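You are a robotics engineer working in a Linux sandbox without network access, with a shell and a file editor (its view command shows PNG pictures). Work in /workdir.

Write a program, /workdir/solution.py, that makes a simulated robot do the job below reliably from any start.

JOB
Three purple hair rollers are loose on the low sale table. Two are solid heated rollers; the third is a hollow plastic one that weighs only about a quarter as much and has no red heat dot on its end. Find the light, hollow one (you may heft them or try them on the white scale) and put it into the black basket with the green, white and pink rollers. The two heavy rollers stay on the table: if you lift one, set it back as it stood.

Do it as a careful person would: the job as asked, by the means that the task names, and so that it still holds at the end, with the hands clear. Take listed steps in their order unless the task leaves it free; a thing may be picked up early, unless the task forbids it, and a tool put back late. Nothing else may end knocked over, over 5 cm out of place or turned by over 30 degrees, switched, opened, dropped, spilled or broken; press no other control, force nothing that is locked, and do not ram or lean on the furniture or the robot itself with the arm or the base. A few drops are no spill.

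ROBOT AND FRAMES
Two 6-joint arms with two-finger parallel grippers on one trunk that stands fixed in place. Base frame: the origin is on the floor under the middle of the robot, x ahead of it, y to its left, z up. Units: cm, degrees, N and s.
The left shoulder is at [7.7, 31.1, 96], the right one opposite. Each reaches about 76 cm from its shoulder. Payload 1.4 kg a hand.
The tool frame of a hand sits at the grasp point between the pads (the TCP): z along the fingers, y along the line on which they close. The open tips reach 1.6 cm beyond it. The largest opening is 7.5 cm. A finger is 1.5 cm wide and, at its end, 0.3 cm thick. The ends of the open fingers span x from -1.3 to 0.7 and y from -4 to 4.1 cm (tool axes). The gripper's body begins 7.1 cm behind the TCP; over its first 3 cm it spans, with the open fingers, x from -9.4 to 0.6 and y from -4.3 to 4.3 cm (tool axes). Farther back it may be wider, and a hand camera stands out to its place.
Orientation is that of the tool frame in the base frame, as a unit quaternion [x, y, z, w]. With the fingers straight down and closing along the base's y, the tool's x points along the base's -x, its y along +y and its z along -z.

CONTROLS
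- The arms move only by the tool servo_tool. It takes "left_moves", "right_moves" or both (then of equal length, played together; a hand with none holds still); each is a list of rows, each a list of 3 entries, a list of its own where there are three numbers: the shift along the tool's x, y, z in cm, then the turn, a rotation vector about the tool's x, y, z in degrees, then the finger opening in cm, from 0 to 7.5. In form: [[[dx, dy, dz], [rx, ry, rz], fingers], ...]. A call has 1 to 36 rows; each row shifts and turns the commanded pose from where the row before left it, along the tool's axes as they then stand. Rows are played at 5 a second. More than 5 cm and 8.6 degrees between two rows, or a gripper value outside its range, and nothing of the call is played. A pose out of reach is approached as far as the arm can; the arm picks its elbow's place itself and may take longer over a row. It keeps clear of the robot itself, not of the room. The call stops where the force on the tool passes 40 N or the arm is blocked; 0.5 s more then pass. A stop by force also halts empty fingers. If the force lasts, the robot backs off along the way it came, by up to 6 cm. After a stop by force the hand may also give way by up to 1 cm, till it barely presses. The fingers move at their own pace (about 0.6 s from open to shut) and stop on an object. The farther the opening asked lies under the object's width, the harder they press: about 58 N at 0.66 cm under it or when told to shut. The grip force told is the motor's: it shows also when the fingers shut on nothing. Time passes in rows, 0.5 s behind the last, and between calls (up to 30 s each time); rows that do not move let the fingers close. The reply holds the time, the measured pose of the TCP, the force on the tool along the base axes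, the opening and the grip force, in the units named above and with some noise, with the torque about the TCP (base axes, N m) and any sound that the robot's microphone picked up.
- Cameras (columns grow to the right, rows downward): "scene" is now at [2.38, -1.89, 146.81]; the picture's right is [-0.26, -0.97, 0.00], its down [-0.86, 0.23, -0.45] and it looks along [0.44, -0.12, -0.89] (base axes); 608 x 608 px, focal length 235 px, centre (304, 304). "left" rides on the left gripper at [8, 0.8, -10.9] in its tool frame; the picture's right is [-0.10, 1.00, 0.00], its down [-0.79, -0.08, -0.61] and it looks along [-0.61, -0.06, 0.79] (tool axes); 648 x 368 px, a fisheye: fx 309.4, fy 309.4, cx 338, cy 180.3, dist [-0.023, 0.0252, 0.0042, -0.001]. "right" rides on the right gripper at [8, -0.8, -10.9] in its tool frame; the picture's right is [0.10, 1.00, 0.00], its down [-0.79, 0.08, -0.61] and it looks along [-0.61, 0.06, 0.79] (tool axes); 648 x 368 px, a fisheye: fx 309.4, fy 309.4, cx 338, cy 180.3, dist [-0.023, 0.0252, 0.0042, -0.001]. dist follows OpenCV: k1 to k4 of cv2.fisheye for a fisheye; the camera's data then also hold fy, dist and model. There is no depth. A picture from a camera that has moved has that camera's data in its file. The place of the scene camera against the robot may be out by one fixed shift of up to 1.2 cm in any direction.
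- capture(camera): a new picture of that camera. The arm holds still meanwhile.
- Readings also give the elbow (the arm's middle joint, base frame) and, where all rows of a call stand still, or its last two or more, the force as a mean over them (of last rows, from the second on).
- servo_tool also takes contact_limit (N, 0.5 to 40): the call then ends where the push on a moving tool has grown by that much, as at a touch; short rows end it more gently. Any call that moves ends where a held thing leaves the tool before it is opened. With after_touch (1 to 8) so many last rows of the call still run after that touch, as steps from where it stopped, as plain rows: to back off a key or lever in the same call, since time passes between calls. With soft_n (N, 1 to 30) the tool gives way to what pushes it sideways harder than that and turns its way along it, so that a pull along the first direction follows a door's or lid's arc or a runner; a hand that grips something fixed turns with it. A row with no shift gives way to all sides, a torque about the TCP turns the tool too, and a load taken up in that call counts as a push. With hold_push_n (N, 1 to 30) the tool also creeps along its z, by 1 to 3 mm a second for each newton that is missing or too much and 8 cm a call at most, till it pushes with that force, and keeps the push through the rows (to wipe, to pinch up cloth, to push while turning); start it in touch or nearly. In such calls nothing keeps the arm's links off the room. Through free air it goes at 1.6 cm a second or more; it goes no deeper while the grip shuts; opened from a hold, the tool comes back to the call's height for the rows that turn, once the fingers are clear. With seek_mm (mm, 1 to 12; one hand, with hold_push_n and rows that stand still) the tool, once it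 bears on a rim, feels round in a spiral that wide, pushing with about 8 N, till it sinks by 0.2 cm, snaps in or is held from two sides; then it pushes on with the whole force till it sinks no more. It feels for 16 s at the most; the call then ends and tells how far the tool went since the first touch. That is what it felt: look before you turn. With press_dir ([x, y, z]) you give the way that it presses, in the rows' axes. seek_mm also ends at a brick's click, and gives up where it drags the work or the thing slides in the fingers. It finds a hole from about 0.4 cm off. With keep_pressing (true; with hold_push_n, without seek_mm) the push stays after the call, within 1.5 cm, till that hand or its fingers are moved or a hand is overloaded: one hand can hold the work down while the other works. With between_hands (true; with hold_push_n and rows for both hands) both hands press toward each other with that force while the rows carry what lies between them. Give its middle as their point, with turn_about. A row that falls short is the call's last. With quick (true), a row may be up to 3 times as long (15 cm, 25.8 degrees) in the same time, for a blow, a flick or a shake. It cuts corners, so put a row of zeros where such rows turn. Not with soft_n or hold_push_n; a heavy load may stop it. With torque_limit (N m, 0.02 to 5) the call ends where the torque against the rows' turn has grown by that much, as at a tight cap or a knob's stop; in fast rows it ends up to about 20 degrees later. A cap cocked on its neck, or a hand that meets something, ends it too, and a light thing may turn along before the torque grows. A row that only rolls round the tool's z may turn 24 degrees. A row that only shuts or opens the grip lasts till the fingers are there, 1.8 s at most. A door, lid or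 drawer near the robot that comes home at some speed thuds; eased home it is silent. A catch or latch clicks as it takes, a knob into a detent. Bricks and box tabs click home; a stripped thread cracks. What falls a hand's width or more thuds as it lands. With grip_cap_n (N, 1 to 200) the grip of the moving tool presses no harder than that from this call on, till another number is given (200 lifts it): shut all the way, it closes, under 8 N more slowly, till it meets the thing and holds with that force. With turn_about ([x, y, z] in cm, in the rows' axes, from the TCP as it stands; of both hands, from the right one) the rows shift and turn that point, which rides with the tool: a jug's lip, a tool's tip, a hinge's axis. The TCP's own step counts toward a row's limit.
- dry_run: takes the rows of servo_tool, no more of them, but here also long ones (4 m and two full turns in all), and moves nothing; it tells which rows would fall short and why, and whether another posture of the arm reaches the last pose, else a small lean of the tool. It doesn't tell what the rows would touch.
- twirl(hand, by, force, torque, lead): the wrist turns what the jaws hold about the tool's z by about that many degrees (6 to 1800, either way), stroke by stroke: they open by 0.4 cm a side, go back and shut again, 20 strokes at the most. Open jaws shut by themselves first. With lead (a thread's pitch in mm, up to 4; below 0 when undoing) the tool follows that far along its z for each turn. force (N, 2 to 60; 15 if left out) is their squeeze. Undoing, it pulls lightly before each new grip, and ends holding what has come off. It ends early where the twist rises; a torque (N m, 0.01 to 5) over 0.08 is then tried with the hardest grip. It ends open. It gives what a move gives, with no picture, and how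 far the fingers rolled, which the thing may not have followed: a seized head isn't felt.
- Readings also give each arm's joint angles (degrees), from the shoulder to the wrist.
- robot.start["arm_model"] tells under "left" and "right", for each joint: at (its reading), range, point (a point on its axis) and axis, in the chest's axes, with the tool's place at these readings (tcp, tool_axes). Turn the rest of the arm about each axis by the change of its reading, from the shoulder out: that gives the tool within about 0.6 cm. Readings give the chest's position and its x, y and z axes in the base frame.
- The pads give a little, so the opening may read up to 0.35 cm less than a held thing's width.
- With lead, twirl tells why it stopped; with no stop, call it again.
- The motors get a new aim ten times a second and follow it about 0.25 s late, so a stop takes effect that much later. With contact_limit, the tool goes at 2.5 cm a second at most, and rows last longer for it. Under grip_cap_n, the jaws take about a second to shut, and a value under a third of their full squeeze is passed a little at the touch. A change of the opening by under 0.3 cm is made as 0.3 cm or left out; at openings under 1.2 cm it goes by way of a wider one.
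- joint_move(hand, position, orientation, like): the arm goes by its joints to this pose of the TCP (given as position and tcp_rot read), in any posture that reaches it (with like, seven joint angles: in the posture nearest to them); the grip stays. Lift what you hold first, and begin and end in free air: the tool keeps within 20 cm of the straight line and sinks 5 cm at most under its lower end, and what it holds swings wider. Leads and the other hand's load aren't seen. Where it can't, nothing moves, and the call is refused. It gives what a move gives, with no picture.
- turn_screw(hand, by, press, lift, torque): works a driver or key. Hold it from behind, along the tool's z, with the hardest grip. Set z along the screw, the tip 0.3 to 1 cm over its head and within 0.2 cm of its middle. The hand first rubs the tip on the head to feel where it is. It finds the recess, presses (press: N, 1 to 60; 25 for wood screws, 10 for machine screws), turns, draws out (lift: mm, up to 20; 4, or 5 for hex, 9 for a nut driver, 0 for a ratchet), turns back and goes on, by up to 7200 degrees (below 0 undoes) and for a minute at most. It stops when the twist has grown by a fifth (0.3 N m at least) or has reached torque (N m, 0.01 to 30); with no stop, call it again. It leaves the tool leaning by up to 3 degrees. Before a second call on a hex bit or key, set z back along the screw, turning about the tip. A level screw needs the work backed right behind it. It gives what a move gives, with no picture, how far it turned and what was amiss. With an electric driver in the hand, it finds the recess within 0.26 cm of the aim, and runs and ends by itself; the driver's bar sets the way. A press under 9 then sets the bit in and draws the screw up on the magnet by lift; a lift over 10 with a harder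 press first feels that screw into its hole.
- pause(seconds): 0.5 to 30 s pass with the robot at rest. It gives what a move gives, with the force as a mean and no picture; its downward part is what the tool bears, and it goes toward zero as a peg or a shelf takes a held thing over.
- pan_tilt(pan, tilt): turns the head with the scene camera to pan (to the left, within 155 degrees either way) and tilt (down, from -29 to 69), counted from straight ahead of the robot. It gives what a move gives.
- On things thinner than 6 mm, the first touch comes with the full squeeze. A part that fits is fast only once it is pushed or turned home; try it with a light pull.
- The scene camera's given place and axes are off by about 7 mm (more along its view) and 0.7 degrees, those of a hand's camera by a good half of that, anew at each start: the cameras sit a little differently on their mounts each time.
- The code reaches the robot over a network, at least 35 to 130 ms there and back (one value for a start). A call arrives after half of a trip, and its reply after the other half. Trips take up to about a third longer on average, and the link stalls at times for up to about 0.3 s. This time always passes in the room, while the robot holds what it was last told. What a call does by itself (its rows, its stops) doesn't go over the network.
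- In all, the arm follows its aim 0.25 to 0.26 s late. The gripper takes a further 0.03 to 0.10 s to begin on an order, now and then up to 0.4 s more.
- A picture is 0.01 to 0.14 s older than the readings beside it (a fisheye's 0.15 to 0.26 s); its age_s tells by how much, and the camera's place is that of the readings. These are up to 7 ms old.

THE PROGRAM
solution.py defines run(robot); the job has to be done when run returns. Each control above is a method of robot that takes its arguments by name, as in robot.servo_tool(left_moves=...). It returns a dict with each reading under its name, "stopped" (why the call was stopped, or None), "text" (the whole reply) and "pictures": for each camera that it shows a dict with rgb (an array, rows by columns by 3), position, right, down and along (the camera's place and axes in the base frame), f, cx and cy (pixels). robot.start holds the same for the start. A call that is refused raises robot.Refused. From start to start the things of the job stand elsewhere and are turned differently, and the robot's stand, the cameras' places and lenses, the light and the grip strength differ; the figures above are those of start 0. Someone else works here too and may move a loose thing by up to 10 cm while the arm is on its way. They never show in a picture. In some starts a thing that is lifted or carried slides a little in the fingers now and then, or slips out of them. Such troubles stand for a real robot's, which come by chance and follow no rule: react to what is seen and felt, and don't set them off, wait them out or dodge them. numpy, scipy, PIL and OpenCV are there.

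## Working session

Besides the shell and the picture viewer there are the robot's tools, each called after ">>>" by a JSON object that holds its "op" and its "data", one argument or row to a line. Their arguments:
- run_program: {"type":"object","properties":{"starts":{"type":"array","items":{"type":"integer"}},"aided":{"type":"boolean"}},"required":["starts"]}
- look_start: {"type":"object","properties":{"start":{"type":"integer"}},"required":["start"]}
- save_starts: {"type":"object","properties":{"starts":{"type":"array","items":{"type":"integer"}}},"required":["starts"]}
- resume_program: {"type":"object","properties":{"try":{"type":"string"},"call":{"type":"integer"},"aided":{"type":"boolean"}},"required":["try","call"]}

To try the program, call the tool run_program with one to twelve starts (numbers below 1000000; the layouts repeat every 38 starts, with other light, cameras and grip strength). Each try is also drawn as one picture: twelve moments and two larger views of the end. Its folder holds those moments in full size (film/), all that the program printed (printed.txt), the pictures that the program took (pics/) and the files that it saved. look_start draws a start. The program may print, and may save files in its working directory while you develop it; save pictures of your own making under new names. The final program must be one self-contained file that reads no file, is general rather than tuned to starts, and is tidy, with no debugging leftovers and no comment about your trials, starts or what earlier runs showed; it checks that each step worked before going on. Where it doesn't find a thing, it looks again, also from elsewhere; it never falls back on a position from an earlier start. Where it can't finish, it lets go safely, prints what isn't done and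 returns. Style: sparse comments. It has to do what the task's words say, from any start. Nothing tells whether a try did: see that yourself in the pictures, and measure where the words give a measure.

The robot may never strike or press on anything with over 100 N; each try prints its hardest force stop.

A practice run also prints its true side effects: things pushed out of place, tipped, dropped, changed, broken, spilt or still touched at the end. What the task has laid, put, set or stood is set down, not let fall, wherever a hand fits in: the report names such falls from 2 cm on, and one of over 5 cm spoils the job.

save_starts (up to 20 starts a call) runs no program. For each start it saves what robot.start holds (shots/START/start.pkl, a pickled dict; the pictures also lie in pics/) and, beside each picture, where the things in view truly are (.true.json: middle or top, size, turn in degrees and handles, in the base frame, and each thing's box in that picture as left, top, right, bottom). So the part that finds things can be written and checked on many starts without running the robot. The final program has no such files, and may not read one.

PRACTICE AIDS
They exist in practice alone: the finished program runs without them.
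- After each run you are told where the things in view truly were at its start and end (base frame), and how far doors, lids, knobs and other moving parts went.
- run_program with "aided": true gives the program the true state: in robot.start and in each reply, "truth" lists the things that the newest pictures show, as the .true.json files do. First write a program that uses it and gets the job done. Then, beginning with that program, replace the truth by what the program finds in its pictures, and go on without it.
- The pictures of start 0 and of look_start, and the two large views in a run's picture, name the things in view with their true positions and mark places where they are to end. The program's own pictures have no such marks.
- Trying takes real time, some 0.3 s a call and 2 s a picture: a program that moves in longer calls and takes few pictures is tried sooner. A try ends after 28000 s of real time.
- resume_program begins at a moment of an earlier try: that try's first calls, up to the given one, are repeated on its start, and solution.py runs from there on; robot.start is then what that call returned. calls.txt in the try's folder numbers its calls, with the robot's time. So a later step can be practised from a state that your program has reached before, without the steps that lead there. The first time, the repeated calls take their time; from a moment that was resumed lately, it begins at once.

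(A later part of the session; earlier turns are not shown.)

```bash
    axis = axis * np.sign(dot(to_eye, axis))[..., None]
    side = unit(np.cross(axis, to_eye))
    near = np.cross(side, axis)
    inner = [(s * half, 0.75 * t * barrel, 0) for s in (-0.9, -0.3, 0.3, 0.9) for t in (-1, 0, 1)]
    inner += [(s * (half - 0.25), 0.35 * t * radius, -0.7 * s * radius)
              for s in (-1, 1) for t in (-1, 1)]
    outer = [(s * half, t * (radius + 0.5), 0) for s in (-0.8, 0, 0.8) for t in (-1, 1)]
    outer += [(s * (half + 0.4), 0.3 * t * radius, -s * (radius + 0.4))
              for s in (-1, 1) for t in (-1, 1)]
    return [centre + k[:, :1] * axis + k[:, 1:2] * side + k[:, 2:] * near
            for k in (np.array(inner), np.array(outer))]


def overlap(view, thing, eye, clear):
    """About 1 where the picture shows the thing, -1 where it shows bare table."""
    inner, outer = (view.project(points, eye) for points in probes(thing, eye))
    mask = view.masks[thing.colour]
    hit = sample(mask, inner, 1)
    miss = (1 - hit) * (sample(view.masks["bright"], inner) if thing.colour == "purple" else 0.5)
    spill = sample(mask, outer, 1) * sample(clear, outer)
    return ((hit - miss) * sample(clear, inner)).mean(-1) - 0.7 * spill.mean(-1)


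def outline(thing, eye):
    """Points and tangents of a purple roller's silhouette, or of another's top edge."""
    radius, barrel, half = thing.shape
    centre, axis = thing.centre, thing.axis
    height = (eye - centre) @ axis
    near = unit(eye - centre - height * axis)
    side = np.cross(axis, near)
    distance = max((eye - centre) @ near, 1e-3)
    angle = np.radians(np.arange(7.5, 360, 15))[:, None]
    ring = np.cos(angle) * near + np.sin(angle) * side
    if thing.colour != "purple":
        return centre + half * axis + radius * ring, np.cross(axis, ring)
    points, tangents = [], []
    facing = np.cos(angle[:, 0]) - radius / distance
    for end in (1, -1):
        arc = ring[facing < -0.2 if end * height > half else facing > 0.2]
        points.append(centre + end * half * axis + radius * arc)
        tangents.append(np.cross(axis, arc))
    if distance > radius:
        cos = barrel / distance
        for sign in (1, -1):
            line = (centre + barrel * (cos * near + sign * np.sqrt(1 - cos ** 2) * side)
                    + np.linspace(-1, 1, 9)[:, None] * (half - 0.8) * axis)
            for end in (half - 0.2, 0.2 - half):
                rays = line - eye
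                crossing = eye + rays * ((end - height) / (rays @ axis + 1e-9))[:, None]
                line = line[np.linalg.norm(crossing - centre - end * axis, axis=1) > radius]
            points.append(line)
            tangents.append(np.tile(axis, (len(line), 1)))
    return np.vstack(points), np.vstack(tangents)


def find_edges(view, colour, uv, normals, span):
    """Where a colour ends along each outward normal, and whether it clearly does."""
    steps = np.arange(-span - 3, span + 3.1, 0.5)
    lines = uv[:, None] + steps[:, None] * normals[:, None]
    profile = sample(view.purple if colour == "purple" else view.light, lines, 1)
    inside, clear = sample(view.masks[colour], lines), sample(view.clear, lines)
    drop = -2 * gaussian_filter1d(profile, 1.5, axis=1, order=1)
    k = np.arange(6, len(steps) - 6)
    strength = drop[:, k] * inside[:, k - 5] * (1 - inside[:, k + 5]) * clear[:, k - 5] * clear[:, k + 5]
    i, j = np.arange(len(uv)), k[strength.argmax(1)]
    before, peak, after = drop[i, j - 1], drop[i, j], drop[i, j + 1]
    shift = np.clip(0.5 * (before - after) / np.minimum(before - 2 * peak + after, -1e-9), -1, 1)
    return (uv + (steps[j] + 0.5 * shift)[:, None] * normals,
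            strength.max(1) > (0.015 if colour == "purple" else 0.03))


# What is where

class World:
    """A joint estimate of the cameras' pose errors, the basket, the rollers and the grip."""

    SIZES = {"scene": 6, "left": 6, "right": 6, "basket": 3, "grip": 5, **dict.fromkeys(ROLLERS, 3)}

    def __init__(self):
        ends = np.cumsum(list(self.SIZES.values()))
        self.at = {name: slice(end - size, end) for (name, size), end in zip(self.SIZES.items(), ends)}
        self.x = np.zeros(ends[-1])
        self.cov = np.eye(ends[-1])
        self.reset("scene", 0, [0.8] * 3 + [0.6] * 3)
        for hand in SIDE:
            self.reset(hand, 0, [0.5] * 3 + [3] * 3)
        self.known = set()
        self.lying = set()
        self.holder = None
        self.table = None
        self.rng = np.random.default_rng(0)

    def __getitem__(self, name):
        return self.x[self.at[name]].copy()

    def reset(self, name, value, spread):
        block = self.at[name]
        self.x[block] = value
        self.cov[block] = self.cov[:, block] = 0
        self.loosen(name, spread)

    def loosen(self, name, spread):
        self.cov[self.at[name], self.at[name]] += np.diag(np.square(spread))

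    def variants(self, name, values):
        x = np.tile(self.x, (len(values), 1))
        x[:, self.at[name]] = values
        return x

    def in_basket_frame(self, along, across, basket=None):
        basket = self["basket"] if basket is None else basket
        along, across = np.asarray(along)[..., None], np.asarray(across)[..., None]
        return basket * [1, 1, 0] + along * level(basket[..., 2]) + across * level(basket[..., 2] + 90)

    def outside_basket(self, points):
        """Level distance to the basket's outer wall, negative within."""
        basket = self["basket"]
        offset = points - basket * [1, 1, 0]
        inset = BASKET_TAPER * np.clip(RIM - points[..., 2], 0, RIM - TABLE)
        return corner_distance(abs(offset @ level(basket[2])) - BASKET_HALF[0] + inset,
                               abs(offset @ level(basket[2] + 90)) - BASKET_HALF[1] + inset)

    def ground(self, points):
        return np.where(self.outside_basket(points * [1, 1, 0]) < 0, BASKET_FLOOR, TABLE)

    def parts(self, name, x=None, view=None, lying=None):
        """The rollers that one block of the state stands for."""
        x = self.x if x is None else x
        value = x[..., self.at[name]]
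        up = UP + 0 * value[..., :1]
        if name == "basket":
            return [Thing(name, colour, HOLLOW, self.in_basket_frame(along, across, value)
                          + (BASKET_FLOOR + HOLLOW.half) * UP, up) for colour, along, across in STOCK]
        if name == "grip":
            p, rot = corrected(*view.frame, x[..., self.at[view.camera]])
            centre, axis = held_pose(value)
            return [Thing(name, "purple", HOLLOW, p + apply(rot, centre), apply(rot, axis))]
        shape = ROLLERS[name]
        lying = name in self.lying if lying is None else lying
        height = self.ground(value) + (shape.flange if lying else shape.half)
        return [Thing(name, "purple", shape, vector(value[..., 0], value[..., 1], height),
                      level(value[..., 2]) if lying else up)]

    def roller(self):
        return self.parts("hollow")[0]

    def distance(self, points, without=(), table=True):
        """From points to the nearest obstacle."""
        wall = abs(self.outside_basket(points) + BASKET_WALL / 2) - BASKET_WALL / 2
        nearest = corner_distance(wall, points[..., 2] - RIM)
        if table:
            nearest = np.minimum(nearest, points[..., 2] - TABLE)
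        for name in self.known.difference(without):
            for thing in self.parts(name):
                offset = points - thing.centre
                along = offset @ thing.axis
                radial = np.sqrt(np.maximum(np.einsum("...i,...i", offset, offset) - along ** 2, 0))
                nearest = np.minimum(nearest, corner_distance(radial - thing.shape.flange,
                                                              abs(along) - thing.shape.half))
        return nearest

    def in_sight(self, view, thing, points, eye):
        steps = np.arange(0.7, 22, 0.7)[:, None]
        rays = points[:, None] + steps * unit(eye[0] - points)[:, None]
        before_eye = steps[:, 0] < np.linalg.norm(eye[0] - points, axis=1)[:, None]
        blocked = (self.distance(rays, (thing.name,), table=False) < 0.1) & before_eye
        seen = ~blocked.any(1) & (sample(view.clear, view.project(points, eye)) > 0)
        if thing.colour != "purple":
            seen &= unit(eye[0] - points)[:, 2] > 0.25
        return seen

    def names_for(self, view):
        return sorted(self.known) + ["grip"] * (self.holder == view.camera)

    def presence(self, view, name):
        """The share of a thing that should be in sight, and the share of that which shows."""
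        eye = view.eye(self[view.camera])
        seen, hits = [], []
        for thing in self.parts(name, view=view):
            points = probes(thing, eye)[0]
            seen.append(self.in_sight(view, thing, points, eye))
            hits.append(sample(view.masks[thing.colour], view.project(points, eye)))
        seen, hits = np.concatenate(seen), np.concatenate(hits)
        return seen.mean(), hits[seen].mean() if seen.any() else 0.0

    def clear_of_others(self, view, name):
        """The clear mask without the other purple rollers that are where they should be."""
        eye = view.eye(self[view.camera])
        others = [self.parts(other, view=view)[0] for other in self.names_for(view)
                  if other not in (name, "basket")]
        groups = [outline(thing, eye[0])[0] for thing in others
                  if overlap(view, thing, eye, view.clear) > 0.15]
        return view.blanked([np.c_[g, np.zeros(len(g))] for g in groups], eye, 1)

    def score(self, view, name, values, clear, lying=None):
        eye = view.eye(self[view.camera])
        things = self.parts(name, self.variants(name, values), view, lying)
        return np.mean([overlap(view, thing, eye, clear) for thing in things], 0)

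    def search(self, view, name, values, steps, clear, lying=None):
        """The best of the values for one block, polished within the given steps."""
        for scale in (0.6, 0.3, 0):
            scores = self.score(view, name, values, clear, lying)
            best = values[scores.argmax()]
            values = best + scale * np.array(steps) * self.rng.normal(size=(200, len(best)))
            values[0] = best
        return best, scores.max()

    @staticmethod
    def grid(centre, radius, step, angles=(0,)):
        line = np.arange(-radius, radius + 0.01, step)
        cells = np.stack(np.meshgrid(line, line, angles), -1).reshape(-1, 3)
        return cells[np.hypot(cells[:, 0], cells[:, 1]) <= radius] + centre * [1, 1, 0]

    def find_basket(self, view):
        eye = view.eye(self[view.camera])
        cells = self.grid(np.array([45.0, 0, 0]), 95, 1.2)
        tops = Thing("basket", "green", HOLLOW, cells + (BASKET_FLOOR + HOLLOW.half) * UP, UP + 0 * cells)
        greens = cells[overlap(view, tops, eye, view.clear) > 0.4]
        if not len(greens):
            return False
        yaws = np.arange(0, 360, 6)
        values = np.vstack([(greens[:, None] - along * level(yaws) - across * level(yaws + 90)
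                             + yaws[:, None] * UP).reshape(-1, 3) for _, along, across in STOCK[:2]])
        best, score = self.search(view, "basket", values, [1, 1, 5], view.clear)
        if score < 0.5:
            return False
        self.reset("basket", best, [2, 2, 8])
        self.known.add("basket")
        return True

    def find_roller(self, view, name, centre, radius, better_than=0.45, may_lie=False):
        clear = self.clear_of_others(view, name)
        results = []
        for lying in (False, True) if may_lie else (name in self.lying,):
            values = self.grid(centre, radius, 1.0, np.arange(0, 180, 20) if lying else (0,))
            free = self.distance(values * [1, 1, 0] + (TABLE + 2) * UP, (name,), table=False) > 1
            best, score = self.search(view, name, values[free], [1, 1, 15 * lying], clear, lying)
            results.append((score - 0.05 * (lying and may_lie), lying, best))
        score, lying, best = max(results, key=lambda result: result[0])
        if score < better_than:
            return False
        self.reset(name, best, [2, 2, 20])
        self.known.add(name)
        self.lying = self.lying - {name} | ({name} if lying else set())
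        return True

    def dot_contrast(self, view, name):
        """How much redder the middle of a roller's top is than the rest; None if unseen."""
        eye = view.eye(self[view.camera])
        thing = self.parts(name)[0]
        top = thing.centre + thing.shape.half * UP
        ring = level(np.arange(0, 360, 30))
        points = top + np.vstack([[0, 0, 0], 0.35 * ring, 0.7 * ring, 1.4 * ring])
        if (name in self.lying or unit(eye[0] - top)[2] < 0.3
                or not self.in_sight(view, thing, points[:25], eye).all()):
            return None
        uv = view.project(points, eye)
        red, blue = sample(view.rgb[..., 0], uv, 1), sample(view.rgb[..., 2], uv, 1)
        redness = (red - blue) / (red + blue + 1e-3)
        return np.sort(redness[:25])[-2] - np.median(redness[25:])

    def identify(self, view):
        """Find the three purple rollers and name the one without a dot."""
        self.known -= set(ROLLERS)
        for name in [*ROLLERS, *ROLLERS]:
            if not self.find_roller(view, name, self["basket"], 48, 0.35):
                self.known -= set(ROLLERS)
                return False
        contrasts = [self.dot_contrast(view, name) for name in ROLLERS]
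        if None in contrasts or sum(c > DOT_CONTRAST for c in contrasts) != 2:
            self.known -= set(ROLLERS)
            return False
        places = [self[name] for name in ROLLERS]
        for name, k in zip(ROLLERS, np.argsort(contrasts)):
            self.reset(name, places[k], [2, 2, 20])
        for name in ROLLERS:
            self.find_roller(view, name, self[name], 2, 0)
        return True

    def align(self, view):
        """A rough camera error, from where the colours lie in the picture."""
        block = self.at[view.camera]
        root = np.linalg.cholesky(self.cov[block, block])
        best = np.zeros(6)
        for scale in (1.3, 0.5, 0.25):
            draws = best + scale * self.rng.normal(size=(500, 6))
            draws[0] = best
            errors = self[view.camera] + draws @ root.T
            eyes = view.eye(errors)
            fit = sum(overlap(view, thing, eyes, view.clear)
                      for name in self.known for thing in self.parts(name))
            best = draws[(fit - 0.02 * dot(draws, draws)).argmax()]
        return self[view.camera] + root @ best

    def follow(self, view):
        """Catch up with things that have been moved or have slid; returns those lost."""
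        lost = set()
        for name in self.names_for(view):
            value = self[name]
            clear = view.clear if name == "basket" else self.clear_of_others(view, name)
            bar = max(self.score(view, name, value[None], clear)[0] + 0.2, 0.4)
            seen, shown = self.presence(view, name)
            if bar > 1 or seen < 0.3:
                continue
            if name in ROLLERS:
                found = self.find_roller(view, name, value, 12, bar)
            else:
                if name == "basket":
                    values, steps = self.grid(value, 11, 1.2, value[2] + np.arange(-24, 25, 6)), [1, 1, 5]
                else:
                    steps = np.array([0.6, 0.15, 0.6, 10, 2])
                    values = value + 1.5 * steps * self.rng.normal(size=(1500, 5))
                best, score = self.search(view, name, values, steps, clear)
                found = score > bar
                if found:
                    self.reset(name, best, 2 * np.array(steps))
            if not found and shown < 0.4:
                lost.add(name)
        return lost

    def refine(self, view, names, start):
        """Fit the outlines of the named things to the picture's edges."""
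        block = self.at[view.camera]
        prior, prior_info = self.x.copy(), np.linalg.inv(self.cov)
        self.x[block] = start
        info = prior_info
        noise = 1.0 if view.camera == "scene" else 2.0
        for span in (4, 3, 2, 2) if view.camera == "scene" else (12, 8, 5, 3, 3):
            marks = self.edge_marks(view, names, span)
            if not marks:
                break
            for _ in range(2):
                nudged = self.x + np.vstack([np.zeros(len(prior)), 0.01 * np.eye(len(prior))])
                eyes = view.eye(nudged[:, block])
                things = {name: self.parts(name, nudged, view) for name in names}
                misfit = []
                for name, k, along, radial, normals, edges in marks:
                    thing = things[name][k]
                    points = thing.centre[:, None] + along * thing.axis[:, None] + radial
                    misfit.append(dot(view.project(points, eyes) - edges, normals))
                misfit = np.hstack(misfit)
                slope = (misfit[1:] - misfit[0]) / 0.01
                weight = 1 / (1 + (3 * misfit[0] / span) ** 2) / noise ** 2
                info = prior_info + (slope * weight) @ slope.T
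                self.x -= np.linalg.solve(info, slope @ (weight * misfit[0]) + prior_info @ (self.x - prior))
        self.cov = np.linalg.inv(info)

    def edge_marks(self, view, names, span):
        eye = view.eye(self[view.camera])
        marks = []
        for name in names:
            for k, thing in enumerate(self.parts(name, view=view)):
                points, tangents = outline(thing, eye[0])
                uv = view.project(points, eye)
                normals = unit(view.project(points + 0.05 * tangents, eye) - uv)[:, ::-1] * [1, -1]
                normals *= np.sign(dot(normals, uv - uv.mean(0)))[:, None]
                edges, good = find_edges(view, thing.colour, uv, normals, span)
                good &= self.in_sight(view, thing, points, eye)
                if good.sum() >= 6:
                    offset = points[good] - thing.centre
                    along = (offset @ thing.axis)[:, None]
                    marks.append((name, k, along, offset - along * thing.axis, normals[good], edges[good]))
        return marks

    def update(self, view):
        """Take in a picture; returns the names of things that it should show but does not."""
        for name in self.known:
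            self.loosen(name, [0.1, 0.1, 0.3])
        self.loosen("grip", [0.2, 0.05, 0.2, 3, 1])
        block = self.at[view.camera]
        expected, rough = self[view.camera], self.align(view)
        self.x[block] = rough
        lost = self.follow(view)
        self.x[block] = expected
        self.refine(view, [name for name in self.names_for(view) if name not in lost], rough)
        return lost

    def map_table(self, view):
        """Spots on the table top, each with its distance from anything that is not."""
        line = np.arange(-55, 55, 0.5)
        cells = np.stack(np.meshgrid(line, line, [0]), -1)[:, :, 0] + self["basket"] * [1, 1, 0]
        uv = view.project(cells + TABLE * UP, view.eye(self["scene"]))
        red, green, blue = (sample(view.rgb[..., k], uv, 1) + 0.02 for k in range(3))
        yellow = cv2.GaussianBlur(np.log((red + green) / 2 / blue), (0, 0), 1)
        plain = (sample(view.clear * view.masks["bright"], uv) > 0) & (abs(yellow) < 0.25)

        corners = self.in_basket_frame(*(np.array([[1, 1, -1, -1], [1, -1, 1, -1]]) * (BASKET_HALF[:, None] - 4)))
        feet = np.vstack([corners] + [self[name] for name in ROLLERS])
        between = np.zeros(yellow.shape, np.uint8)
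        cv2.fillConvexPoly(between, cv2.convexHull(np.int32(2 * (feet - cells[0, 0])[:, :2])), 1)
        between = cv2.dilate(between, disc(3))
        top = between.copy()
        bare = plain & (between > 0) & (self.outside_basket(cells + RIM * UP) > 1)
        far = plain & (cv2.dilate(between, disc(40)) == 0)
        if bare.any() and far.any():
            wood, floor = np.percentile(yellow[bare], 65), np.median(yellow[far])
            if wood - floor > 0.02:
                like = plain & (yellow > wood - 0.4 * (wood - floor)) & (yellow < wood + 0.05)
                like = cv2.morphologyEx(np.uint8(like), cv2.MORPH_OPEN, disc(4))
                _, labels = cv2.connectedComponents(like | between)
                top = np.uint8(labels == labels[between > 0][0])
                top = cv2.morphologyEx(top, cv2.MORPH_CLOSE, disc(8))
        inset = cv2.distanceTransform(top, cv2.DIST_L2, 5)[::5, ::5] / 2
        self.table = cells[::5, ::5][inset > 4], inset[inset > 4]


DOT_CONTRAST = 0.06


# Planning

def risk(clearance):
    return 2 * np.exp(-np.maximum(clearance, -1) / 0.7) + 5 * np.maximum(-1 - clearance, 0)


class Planner:
    """Rates and chooses true tool poses."""

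    def __init__(self, world):
        self.world = world

    def commanded(self, hand, p, rot):
        error = self.world[hand]
        rot = rot @ turn(-error[3:])
        return p - rot @ error[:3], rot

    def clearance(self, balls, p, rot, without=(), table=True):
        points = p[..., None, :] + balls[:, :3] @ rot.swapaxes(-1, -2)
        gaps = points[..., 2] - RIM - balls[:, 3]
        low = gaps < 3
        gaps[low] = (self.world.distance(points[low], without, table)
                     - np.broadcast_to(balls[:, 3], low.shape)[low])
        return gaps.min(-1)

    def station_cost(self, hand, p, rot, opening, slant):
        """Cost of working at tool poses and of the last stretch down to them."""
        path = [raised(p, rot, lift, slant) for lift in (0, 2, 5)]
        margin = np.min([reach_margin(hand, *self.commanded(hand, *pose)) for pose in path], 0)
        cost = UNREACHABLE - margin
        ok = margin > 0.25
        balls = np.vstack(hand_parts(hand, opening))
        gap = np.min([self.clearance(balls, q[ok], r[ok], ("hollow",)) for q, r in path], 0)
        swing = np.degrees(abs(joints_for(hand, p[ok], rot[ok])[0][:, 5]))
        cost[ok] = (np.minimum(risk(gap), 20) + 0.6 * np.exp(-margin[ok] / 0.5)
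                    + 0.1 * (swing / 90) ** 2)
        return cost

    @staticmethod
    def pose_for(centre, heading, grip):
        rot = tool_axes(heading, grip[..., 3])
        return centre - apply(rot, grip[..., :3]), rot

    def headings(self, hand, point):
        radial = bearing(point - arm_base(hand))
        return radial - 115, radial + 115

    def picks(self, hand, centres, grips, opening, headings=None):
        """For each row of standing places and grips: the best heading and its cost."""
        centres, grips = centres.reshape(-1, 1, 3), grips.reshape(-1, 1, 5)
        low, high = headings or self.headings(hand, centres.mean((0, 1)))

        def cost(x):
            return self.station_cost(hand, *self.pose_for(centres, x[..., 0], grips), opening, 1.0)

        best, costs = minimise(cost, [low], [high], max(len(centres), len(grips)), 14)
        return best[:, 0], costs + risk((opening - 2 * HOLLOW.flange) / 2 + 0.6)

    def put_cost(self, hand, feet, heading, drop, grips):
        centres = feet + (self.world.ground(feet) + HOLLOW.half + drop)[..., None] * UP
        cost = self.station_cost(hand, *self.pose_for(centres, heading, grips), RELEASE, 0.0)
        room = self.world.distance(feet + (TABLE + 2) * UP, ("hollow",), table=False) - HOLLOW.flange
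        return cost + 0.7 * risk(room) + 0.4 * drop + 0.2 * drop ** 2, centres

    def basket_puts(self, hand, grips, tries=40):
        """For each grip: the best (along, across, heading, drop) in the free row and its cost."""
        grips = grips.reshape(-1, 1, 5)
        low, high = self.headings(hand, self.world["basket"])

        def cost(x):
            feet = self.world.in_basket_frame(x[..., 0], x[..., 1])
            return self.put_cost(hand, feet, x[..., 2], np.maximum(x[..., 3], 0), grips)[0]

        return minimise(cost, [FREE_ROW - 1.5, -5, low, -0.7], [FREE_ROW + 1.5, 5, high, 1.2],
                        len(grips), tries)

    def table_puts(self, hand, spots, grip):
        low, high = self.headings(hand, spots.mean(0))

        def cost(x):
            return self.put_cost(hand, spots[:, None], x[..., 0], np.zeros(x.shape[:2]), grip)[0]

        best, costs = minimise(cost, [low], [high], len(spots), 14)
        return best[:, 0], costs

    def plan(self, relay_cost):
        """The next pick, with the table spot to carry to, or None for the basket."""
        roller = self.world.roller()
        tilts, depths = (a.ravel() for a in np.meshgrid(np.arange(-4, 73, 3.0), [GRIP_DEPTH, 1.1, 0.5]))
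        grips = upright_grip(tilts, depths)
        grip_cost = 0.3 * (GRIP_DEPTH - depths) ** 2 + 0.002 * abs(tilts)
        picks, puts, plans = {}, {}, []
        for hand in SIDE:
            picks[hand] = []
            options = [(*self.picks(hand, roller.centre, grips, opening), opening)
                       for opening in (OPEN, RELEASE)]
            for k, grip in enumerate(grips):
                headings, costs, opening = min(options, key=lambda option: option[1][k])
                picks[hand].append(Plan(costs[k] + grip_cost[k], hand, grip,
                                        self.pose_for(roller.centre, headings[k], grip), opening, None))
            puts[hand] = self.basket_puts(hand, grips)[1]
            plans += [pick._replace(cost=pick.cost + put) for pick, put in zip(picks[hand], puts[hand])]

        spots, inset = self.world.table
        free = self.world.distance(spots + (TABLE + 2) * UP, ("hollow",), table=False) > 4
        free &= self.world.outside_basket(spots + RIM * UP) > 3
        spots, inset = spots[free], inset[free]
        if len(spots):
            taker = min(SIDE, key=lambda hand: (puts[hand] + grip_cost).min())
            final = puts[taker] + grip_cost
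            centres = spots + (TABLE + HOLLOW.half) * UP
            onward = np.min([self.picks(taker, centres, grips[k], OPEN)[1] + final[k]
                             for k in np.argsort(final)[:3]], 0)
            onward += (relay_cost + 1.5 * np.exp(-inset / 3)
                       + 0.004 * np.linalg.norm(centres - roller.centre, axis=1))
            for hand in SIDE:
                for pick in sorted(picks[hand], key=lambda option: option.cost)[:2]:
                    total = pick.cost + self.table_puts(hand, spots, pick.grip)[1] + onward
                    plans.append(pick._replace(cost=total.min(), spot=spots[total.argmin()]))
        return min(plans, key=lambda plan: plan.cost)

    def sweep(self, hand, start, end):
        """Poses from one to another: straight where the arm can, else by its joints."""
        twist = turn_between(start[1], end[1])
        count = int(max(np.linalg.norm(end[0] - start[0]) / 0.7, np.linalg.norm(twist) / 1.5)) + 2
        share = np.linspace(0, 1, count)[:, None]
        p, rot = start[0] + share * (end[0] - start[0]), start[1] @ turn(share * twist)
        margin = reach_margin(hand, *self.commanded(hand, p, rot))
        if margin.min() < min(margin[0], margin[-1], 0.3) - 0.1:
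            first, last = (joints_for(hand, *self.commanded(hand, *pose))[0] for pose in (start, end))
            p, rot = corrected(*links_for(hand, first + share * (last - first))[1:], self.world[hand])
        return p, rot

    def within_reach(self, hand, p, rot):
        inward = unit(arm_base(hand) - (p - rot @ WRIST_TO_TCP)) * [1, 1, 0]
        for _ in range(40):
            if reach_margin(hand, *self.commanded(hand, p, rot)) > 0.2:
                break
            p = p + 0.4 * inward
        return p, rot

    def route(self, hand, start, end, opening):
        """Waypoints to a pose, by the lowest way that keeps clear of things."""
        balls = np.vstack(hand_parts(hand, opening))
        if self.world.holder == hand:
            balls = np.vstack([balls, roller_points(self.world["grip"])])

        def gaps(waypoints):
            legs = [self.sweep(hand, a, b) for a, b in zip([start] + waypoints, waypoints)]
            return np.concatenate([self.clearance(balls, *leg) for leg in legs])

        def aloft(pose, height):
            if height <= pose[0][2]:
                return []
            return [self.within_reach(hand, *raised(*pose, lift))
                    for lift in np.arange(height - pose[0][2], 0, -5)[::-1]]

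        ends = min(self.clearance(balls, *start), self.clearance(balls, *end))
        rated = []
        for height in (0, *np.arange(TABLE + 8, TABLE + 27, 2)):
            rise, fall = aloft(start, height), aloft(end, height)[::-1]
            waypoints = rise + fall + [end]
            cruise = self.clearance(balls, *self.sweep(hand, (rise or [start])[-1], (fall + [end])[0]))
            worst = min(gaps(waypoints).min() - min(ends, 1.5) + 0.3, cruise.min() - 2)
            if worst >= 0:
                return waypoints
            rated.append((worst, waypoints))
        return max(rated, key=lambda option: option[0])[1]


# Doing it

class Job:
    def __init__(self, robot):
        self.robot = robot
        self.readings = dict(robot.start)
        self.world = World()
        self.planner = Planner(self.world)
        self.fingers = {hand: OPEN for hand in SIDE}
        self.last_seen_from = {}
        self.toward = self.readings["head pan, tilt"][0]
        self.mounts = {}
        for hand in SIDE:
            view = View(hand, robot.start["pictures"][hand], self.reading(hand))
            self.mounts[hand] = view.mount, view.mount_axes

    def reading(self, hand):
        return (np.array(self.readings[hand + "_position"], float),
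                Rotation.from_quat(self.readings[hand + "_tcp_rot"]).as_matrix())

    def pose(self, hand):
        return corrected(*self.reading(hand), self.world[hand])

    def opening(self, hand):
        return self.readings[hand + "_opening"]

    def servo(self, hand, rows, **options):
        for k in range(0, len(rows), 36):
            reply = self.robot.servo_tool(**{hand + "_moves": rows[k:k + 36]}, **options)
            self.readings.update(reply)
            if self.world.holder == hand and self.opening(hand) < 2.5:
                self.world.holder = None
                raise Retry("the roller slipped out of the fingers")
            if reply["stopped"]:
                raise Retry("the move was stopped: " + str(reply["stopped"]))

    def move(self, hand, waypoints, step=2.5):
        """Through true tool poses, at about `step` cm a row."""
        legs = [self.planner.sweep(hand, a, b) for a, b in zip([self.pose(hand)] + waypoints, waypoints)]
        p, rot = self.planner.commanded(hand, *(np.concatenate(part) for part in zip(*legs)))
        effort = np.maximum(np.linalg.norm(np.diff(p, axis=0), axis=1) / step,
                            np.linalg.norm(turn_between(rot[:-1], rot[1:]), axis=1) / (2 * step))
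        effort = np.r_[0, np.cumsum(effort + 1e-6)]
        share = np.linspace(0, 1, int(1.3 * effort[-1]) + 2)
        share -= 0.5 * np.sin(2 * np.pi * share) / (2 * np.pi)
        index = np.interp(share * effort[-1], effort, np.arange(len(p)))
        k = np.minimum(index.astype(int), len(p) - 2)
        part = (index - k)[:, None]
        p, rot = p[k] + part * (p[k + 1] - p[k]), rot[k] @ turn(part * turn_between(rot[k], rot[k + 1]))
        shifts = apply(rot[:-1].swapaxes(1, 2), np.diff(p, axis=0))
        rows = [[shift.tolist(), twist.tolist(), self.fingers[hand]]
                for shift, twist in zip(shifts, turn_between(rot[:-1], rot[1:]))]
        self.servo(hand, rows + [[[0, 0, 0], [0, 0, 0], self.fingers[hand]]])

    def settle(self, hand, pose, tolerance=0.2):
        """Go to a nearby pose and make up for what the soft joints leave undone."""
        for _ in range(4):
            p, rot = self.pose(hand)
            if (np.linalg.norm(pose[0] - p) < tolerance
                    and np.linalg.norm(turn_between(rot, pose[1])) < 1.5):
                break
            self.move(hand, [pose], 0.8)

    def travel(self, hand, pose):
        self.move(hand, self.planner.route(hand, self.pose(hand), pose, self.opening(hand)),
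                  1.8 if self.world.holder == hand else 2.5)

    def set_fingers(self, hand, opening):
        self.fingers[hand] = float(opening)
        self.servo(hand, [[[0, 0, 0], [0, 0, 0], float(opening)]] * 2, grip_cap_n=GRIP_FORCE)

    def view(self, camera):
        picture = self.robot.capture(camera=camera)["pictures"][camera]
        groups = []
        if camera == "scene":
            view = View(camera, picture, (np.array(picture["position"]), View.axes_of(picture)))
            for hand in SIDE:
                p, rot = self.pose(hand)
                parts = hand_parts(hand, self.opening(hand))
                if self.world.holder == hand:
                    parts.append(roller_points(self.world["grip"]))
                groups += [np.c_[p + part[:, :3] @ rot.T, part[:, 3] + 0.5] for part in parts]
                links = np.c_[links_for(hand, joints_for(hand, *self.reading(hand))[0])[0], [5, 6, 6, 8]]
                groups += [links[k:k + 2] for k in range(3)]
            view.clear = view.blanked(groups, view.eye(self.world[camera]), 2)
            return view
        mount, mount_axes = self.mounts[camera]
        rot = View.axes_of(picture) @ mount_axes.T
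        p = picture["position"] - rot @ mount
        view = View(camera, picture, (p, rot))
        groups = [np.c_[p + part[:, :3] @ rot.T, part[:, 3]]
                  for part in hand_parts(camera, self.opening(camera))[:3]]
        view.clear = view.blanked(groups, view.eye(np.zeros(6)), 8)
        last_p, last_rot = self.last_seen_from.get(camera, (p, rot))
        change = np.linalg.norm(p - last_p) + 0.5 * np.linalg.norm(turn_between(last_rot, rot))
        self.world.loosen(camera, [0.1 + 0.008 * change] * 3 + [0.2 + 0.025 * change] * 3)
        self.last_seen_from[camera] = p, rot
        return view

    def look(self, camera):
        view = self.view(camera)
        lost = self.world.update(view)
        if "grip" in lost:
            self.world.holder = None
            raise Retry("the roller is no longer in the fingers")
        if lost:
            raise Retry("not where it was: " + ", ".join(sorted(lost)))
        return view

    def park(self, hand):
        """Beside the head camera's line of sight to the table, the hand camera facing it."""
        base, sign = arm_base(hand), SIDE[hand]
        aside = sign * base @ level(self.toward + 90)
        swing = self.toward + sign * np.degrees(np.arcsin(np.clip((31 - aside) / 28, -1, 0.7)))
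        p = base + 26 * level(swing) + 4 * UP
        pose = p, tool_axes(bearing(70 * level(self.toward) - p), 15)
        if np.linalg.norm(self.pose(hand)[0] - p) < 2.5:
            return
        if "basket" in self.world.known:
            self.travel(hand, pose)
        else:
            self.move(hand, [pose])

    def survey(self):
        """With the arms aside, find everything; turn the head where something is missing."""
        world = self.world
        pan, tilt = self.readings["head pan, tilt"]
        for k, offset in enumerate((0, 0, -20, 20, -45, 45)):
            if k:
                self.toward = (bearing(world["basket"]) if "basket" in world.known and k == 1
                               else float(np.clip(pan + offset, -50, 20)))
                self.readings.update(self.robot.pan_tilt(pan=float(self.toward), tilt=52))
                world.loosen("scene", [0.5] * 3 + [0.3] * 3)
            for hand in SIDE:
                self.park(hand)
            if self.find_all(self.view("scene")):
                return
        raise GiveUp("could not find the basket and the three purple rollers")

    def find_all(self, view):
        world = self.world
        if "basket" not in world.known and not world.find_basket(view):
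            return False
        if world.table is None:
            if not world.identify(view):
                return False
            world.update(view)
            world.map_table(view)
            return True
        world.known -= world.update(view)
        if "basket" not in world.known and not world.find_basket(view):
            return False
        missing = [name for name in ROLLERS if name not in world.known]
        for name in missing:
            world.find_roller(view, name, world["basket"], 55, may_lie=True)
        if missing:
            world.update(view)
        return world.known.issuperset(ROLLERS)

    def pick(self, plan):
        world, planner, hand = self.world, self.planner, plan.hand
        planned = world.roller().centre
        heading = bearing(plan.pose[1][:, 1]) - 90
        self.set_fingers(hand, plan.opening)
        self.travel(hand, raised(*plan.pose, 7, 1.0))
        self.look("scene")
        contrast = world.dot_contrast(self.look(hand), "hollow")
        if contrast is not None and contrast > 2 * DOT_CONTRAST:
            world.table = None
            raise Retry("this roller has a red dot")
        for lift in (3, 0, 0):
            centre = world.roller().centre
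            if np.linalg.norm(centre - planned) > 2:
                raise Retry("the roller has been moved")
            if lift:
                headings, costs = planner.picks(hand, centre, plan.grip, plan.opening, (heading - 8, heading + 8))
                heading = headings[0]
            pose = planner.pose_for(centre, heading, plan.grip)
            self.settle(hand, raised(*pose, lift, 1.0))
            self.look(hand)
        p, rot = self.pose(hand)
        centre = rot.T @ (world.roller().centre - p)
        if np.linalg.norm(centre - plan.grip[:3]) > 0.9:
            raise Retry("the fingers are not around the roller")
        self.set_fingers(hand, 0)
        if not 3.0 < self.opening(hand) < 4.8:
            raise Retry("the fingers did not close on the roller")
        world.reset("grip", [centre[0], 0, centre[2], np.degrees(np.arctan2(-rot[2, 0], -rot[2, 2])), 0],
                    [0.3, 0.3, 0.3, 4, 2])
        world.known.discard("hollow")
        world.holder = hand
        self.settle(hand, raised(*self.pose(hand), 2.2), 0.9)
        self.look(hand)

    def put_pose(self, hand, spot):
        """The best pose for setting the roller down as it is held now, and the gap left under it."""
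        world, planner = self.world, self.planner
        grip = world["grip"]
        if spot is None:
            best, costs = planner.basket_puts(hand, grip, 500)
            along, across, heading, drop = best[0]
            foot, drop, cost = world.in_basket_frame(along, across), max(drop, 0), costs[0]
        else:
            spots = world.grid(spot, 3, 1.0)
            headings, costs = planner.table_puts(hand, spots, grip)
            k = (costs + 0.05 * np.linalg.norm(spots - spot, axis=1)).argmin()
            foot, heading, drop, cost = spots[k], headings[k], 0.0, costs[k]
        return foot, heading, drop, cost

    def put(self, hand, spot):
        world, planner = self.world, self.planner

        def target(lift):
            centre = foot + (world.ground(foot) + HOLLOW.half + drop) * UP
            return raised(*planner.pose_for(centre, heading, world["grip"]), lift)

        for _ in range(3):
            foot, heading, drop, cost = self.put_pose(hand, spot)
            if cost > UNREACHABLE / 2:
                raise Retry("there is no way to set the roller down as it is held")
            above = planner.within_reach(hand, *target(8.5 if spot is None else 2.5))
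            if np.linalg.norm(above[0] - self.pose(hand)[0]) < 2:
                break
            self.travel(hand, above)
            self.look("scene")
            self.look(hand)
        for lift in (7.3, 3.5, 1.2, 0, -0.1) if spot is None else (1.2, 0, -0.1):
            self.settle(hand, target(lift))
            self.look(hand)
        p, rot = self.pose(hand)
        centre = p + rot @ world["grip"][:3]
        world.holder = None
        world.reset("hollow", centre * [1, 1, 0], [0.5, 0.5, 20])
        world.known.add("hollow")
        world.lying.discard("hollow")
        self.set_fingers(hand, RELEASE)
        self.move(hand, [planner.within_reach(hand, *raised(*self.pose(hand), lift)) for lift in (2, 5)], 0.8)

    def delivered(self):
        return self.world.outside_basket(self.world.roller().centre) < -1

    def do(self):
        self.survey()
        for hand in SIDE:
            self.look(hand)
        relays = 0
        for _ in range(8):
            if self.delivered():
                return
            plan = self.planner.plan(0.3 + relays)
            if plan.cost > UNREACHABLE / 2:
                raise GiveUp("the hollow roller is out of reach")
            try:
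                self.pick(plan)
                self.put(plan.hand, plan.spot)
                relays += 1
            except Retry as trouble:
                print("Trying again:", trouble)
                if self.world.holder:
                    raise GiveUp(str(trouble))
                self.set_fingers(plan.hand, max(self.fingers[plan.hand], RELEASE))
            self.survey()
        raise GiveUp("the hollow roller is still not in the basket")


def run(robot):
    job = Job(robot)
    try:
        job.do()
        print("Done: the hollow roller is in the basket.")
    except (GiveUp, Retry, robot.Refused) as trouble:
        print("Not done:", trouble)
E
cat > t9.py <<'E'
import main as M, numpy as np, time, sys, pickle
from data import *
np.set_printoptions(suppress=True,precision=1,linewidth=160)
class Fake:
    def __init__(s,st): s.start=st
    def capture(s,camera): return {'pictures':{camera:s.start['pictures'][camera]}}
for i in range(38):
    st=start(i);T=truth(i); j=M.Job(Fake(st)); w=j.world; t=time.time()
    v=j.view('scene')
    if not w.find_basket(v): print(i,'no basket'); continue
    e=w['basket']-[*T['basket'][:2],np.degrees(T['basket'][2])]; e[2]=(e[2]+180)%360-180
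    out=f'{i} basket {e} '
    orig=w.dot_contrast; cs=[]
    w.dot_contrast=lambda v,n:(cs.append(orig(v,n)),cs[-1])[1]
    ok=w.identify(v)
    out+=' '.join('%.3f'%c if c is not None else 'None' for c in cs)
    if ok:
        lost=w.update(v); w.map_table(v)
        out+=f" {lost or ''} hollow {w['hollow'][:2]-T['light'][:2]} spots {len(w.table[0])}"
        for h in('left','right'):
            lost=w.update(j.view(h)); out+=f" {lost or ''}{w[h][3:]}"
        out+=f" -> {w['hollow'][:2]-T['light'][:2]} {w['basket'][:2]-T['basket'][:2]}"
    print(out,'%.1fs'%(time.time()-t))
E
python3 t9.py
```

```text
0 basket [ 1.9  0.3 -1.5] -0.006 0.102 0.067  hollow [1.7 0.5] spots 99 [-1.6 -0.6 -0.6] [3.7 1.5 0.2] -> [ 0.8 -0.1] [ 0.6 -0.1] 1.0s
1 basket [ 0.9 -0.3 -0.6]  0.3s
2 no basket
3 basket [ 0.4  1.1 -0.8] -0.002 0.281 0.153  hollow [0.6 0.7] spots 146 [-1.7 -3.9 -4.3] [ 0.  -2.6  1.8] -> [-0.  -0.5] [-0.1 -0.4] 0.8s
4 basket [-0.1 -0.3 -1.9] -0.005 0.103 0.239  hollow [ 0.5 -0.6] spots 150 [-0.5 -0.9  0. ] [ 0.2  2.  -3.6] -> [ 0.4 -0.6] [ 0.3 -0.5] 1.4s
5 no basket
6 no basket
7 no basket
8 no basket
9 basket [ 1.  -0.   0.9] -0.004 0.085 0.117  hollow [0.8 0.1] spots 94 [-0.6 -3.  -2.5] [ 2.1 -0.   1.6] -> [0.2 0.1] [-0.   0.2] 1.3s
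10 no basket
11 no basket
12 no basket
13 basket [-1.6 -0.4 -1.5]  0.2s
14 basket [-0.3 -0.8 -0.9] -0.001 0.173 None 0.4s
15 basket [-0.6  0.5  0. ]  0.2s
16 no basket
17 no basket
18 no basket
19 no basket
20 basket [-0.5  1.8  0.6]  0.4s
21 no basket
22 basket [-2.1 -0.8  0. ] -0.004 0.171 0.098  hollow [-1.7 -1.4] spots 111 [ 1.5 -1.5 -0.4] [4.4 0.5 3.1] -> [-1.2 -1.1] [-1.2 -0.6] 1.6s
23 no basket
24 no basket
25 no basket
26 no basket
27 no basket
28 no basket
29 basket [ 0.3 -0.1  0.2] 0.141 0.266 -0.001  hollow [ 0.2 -0. ] spots 152 [-1.8  0.5 -0. ] [ 2.1  1.4 -4.2] -> [-0.2 -0.3] [-0.2 -0.1] 1.7s
30 no basket
31 no basket
32 no basket
33 no basket
34 no basket
35 no basket
36 basket [ 0.8 -0.3 -1.7] -0.003 0.145 0.242  hollow [ 0.7 -0.2] spots 105 [-1.6 -2.1 -1.3] [1.8 0.8 1.7] -> [ 0.2 -0.8] [-0.  -0.7] 1.0s
37 basket [ 0.  -0.3 -2.9] -0.004 0.136 -0.003 0.6s
```

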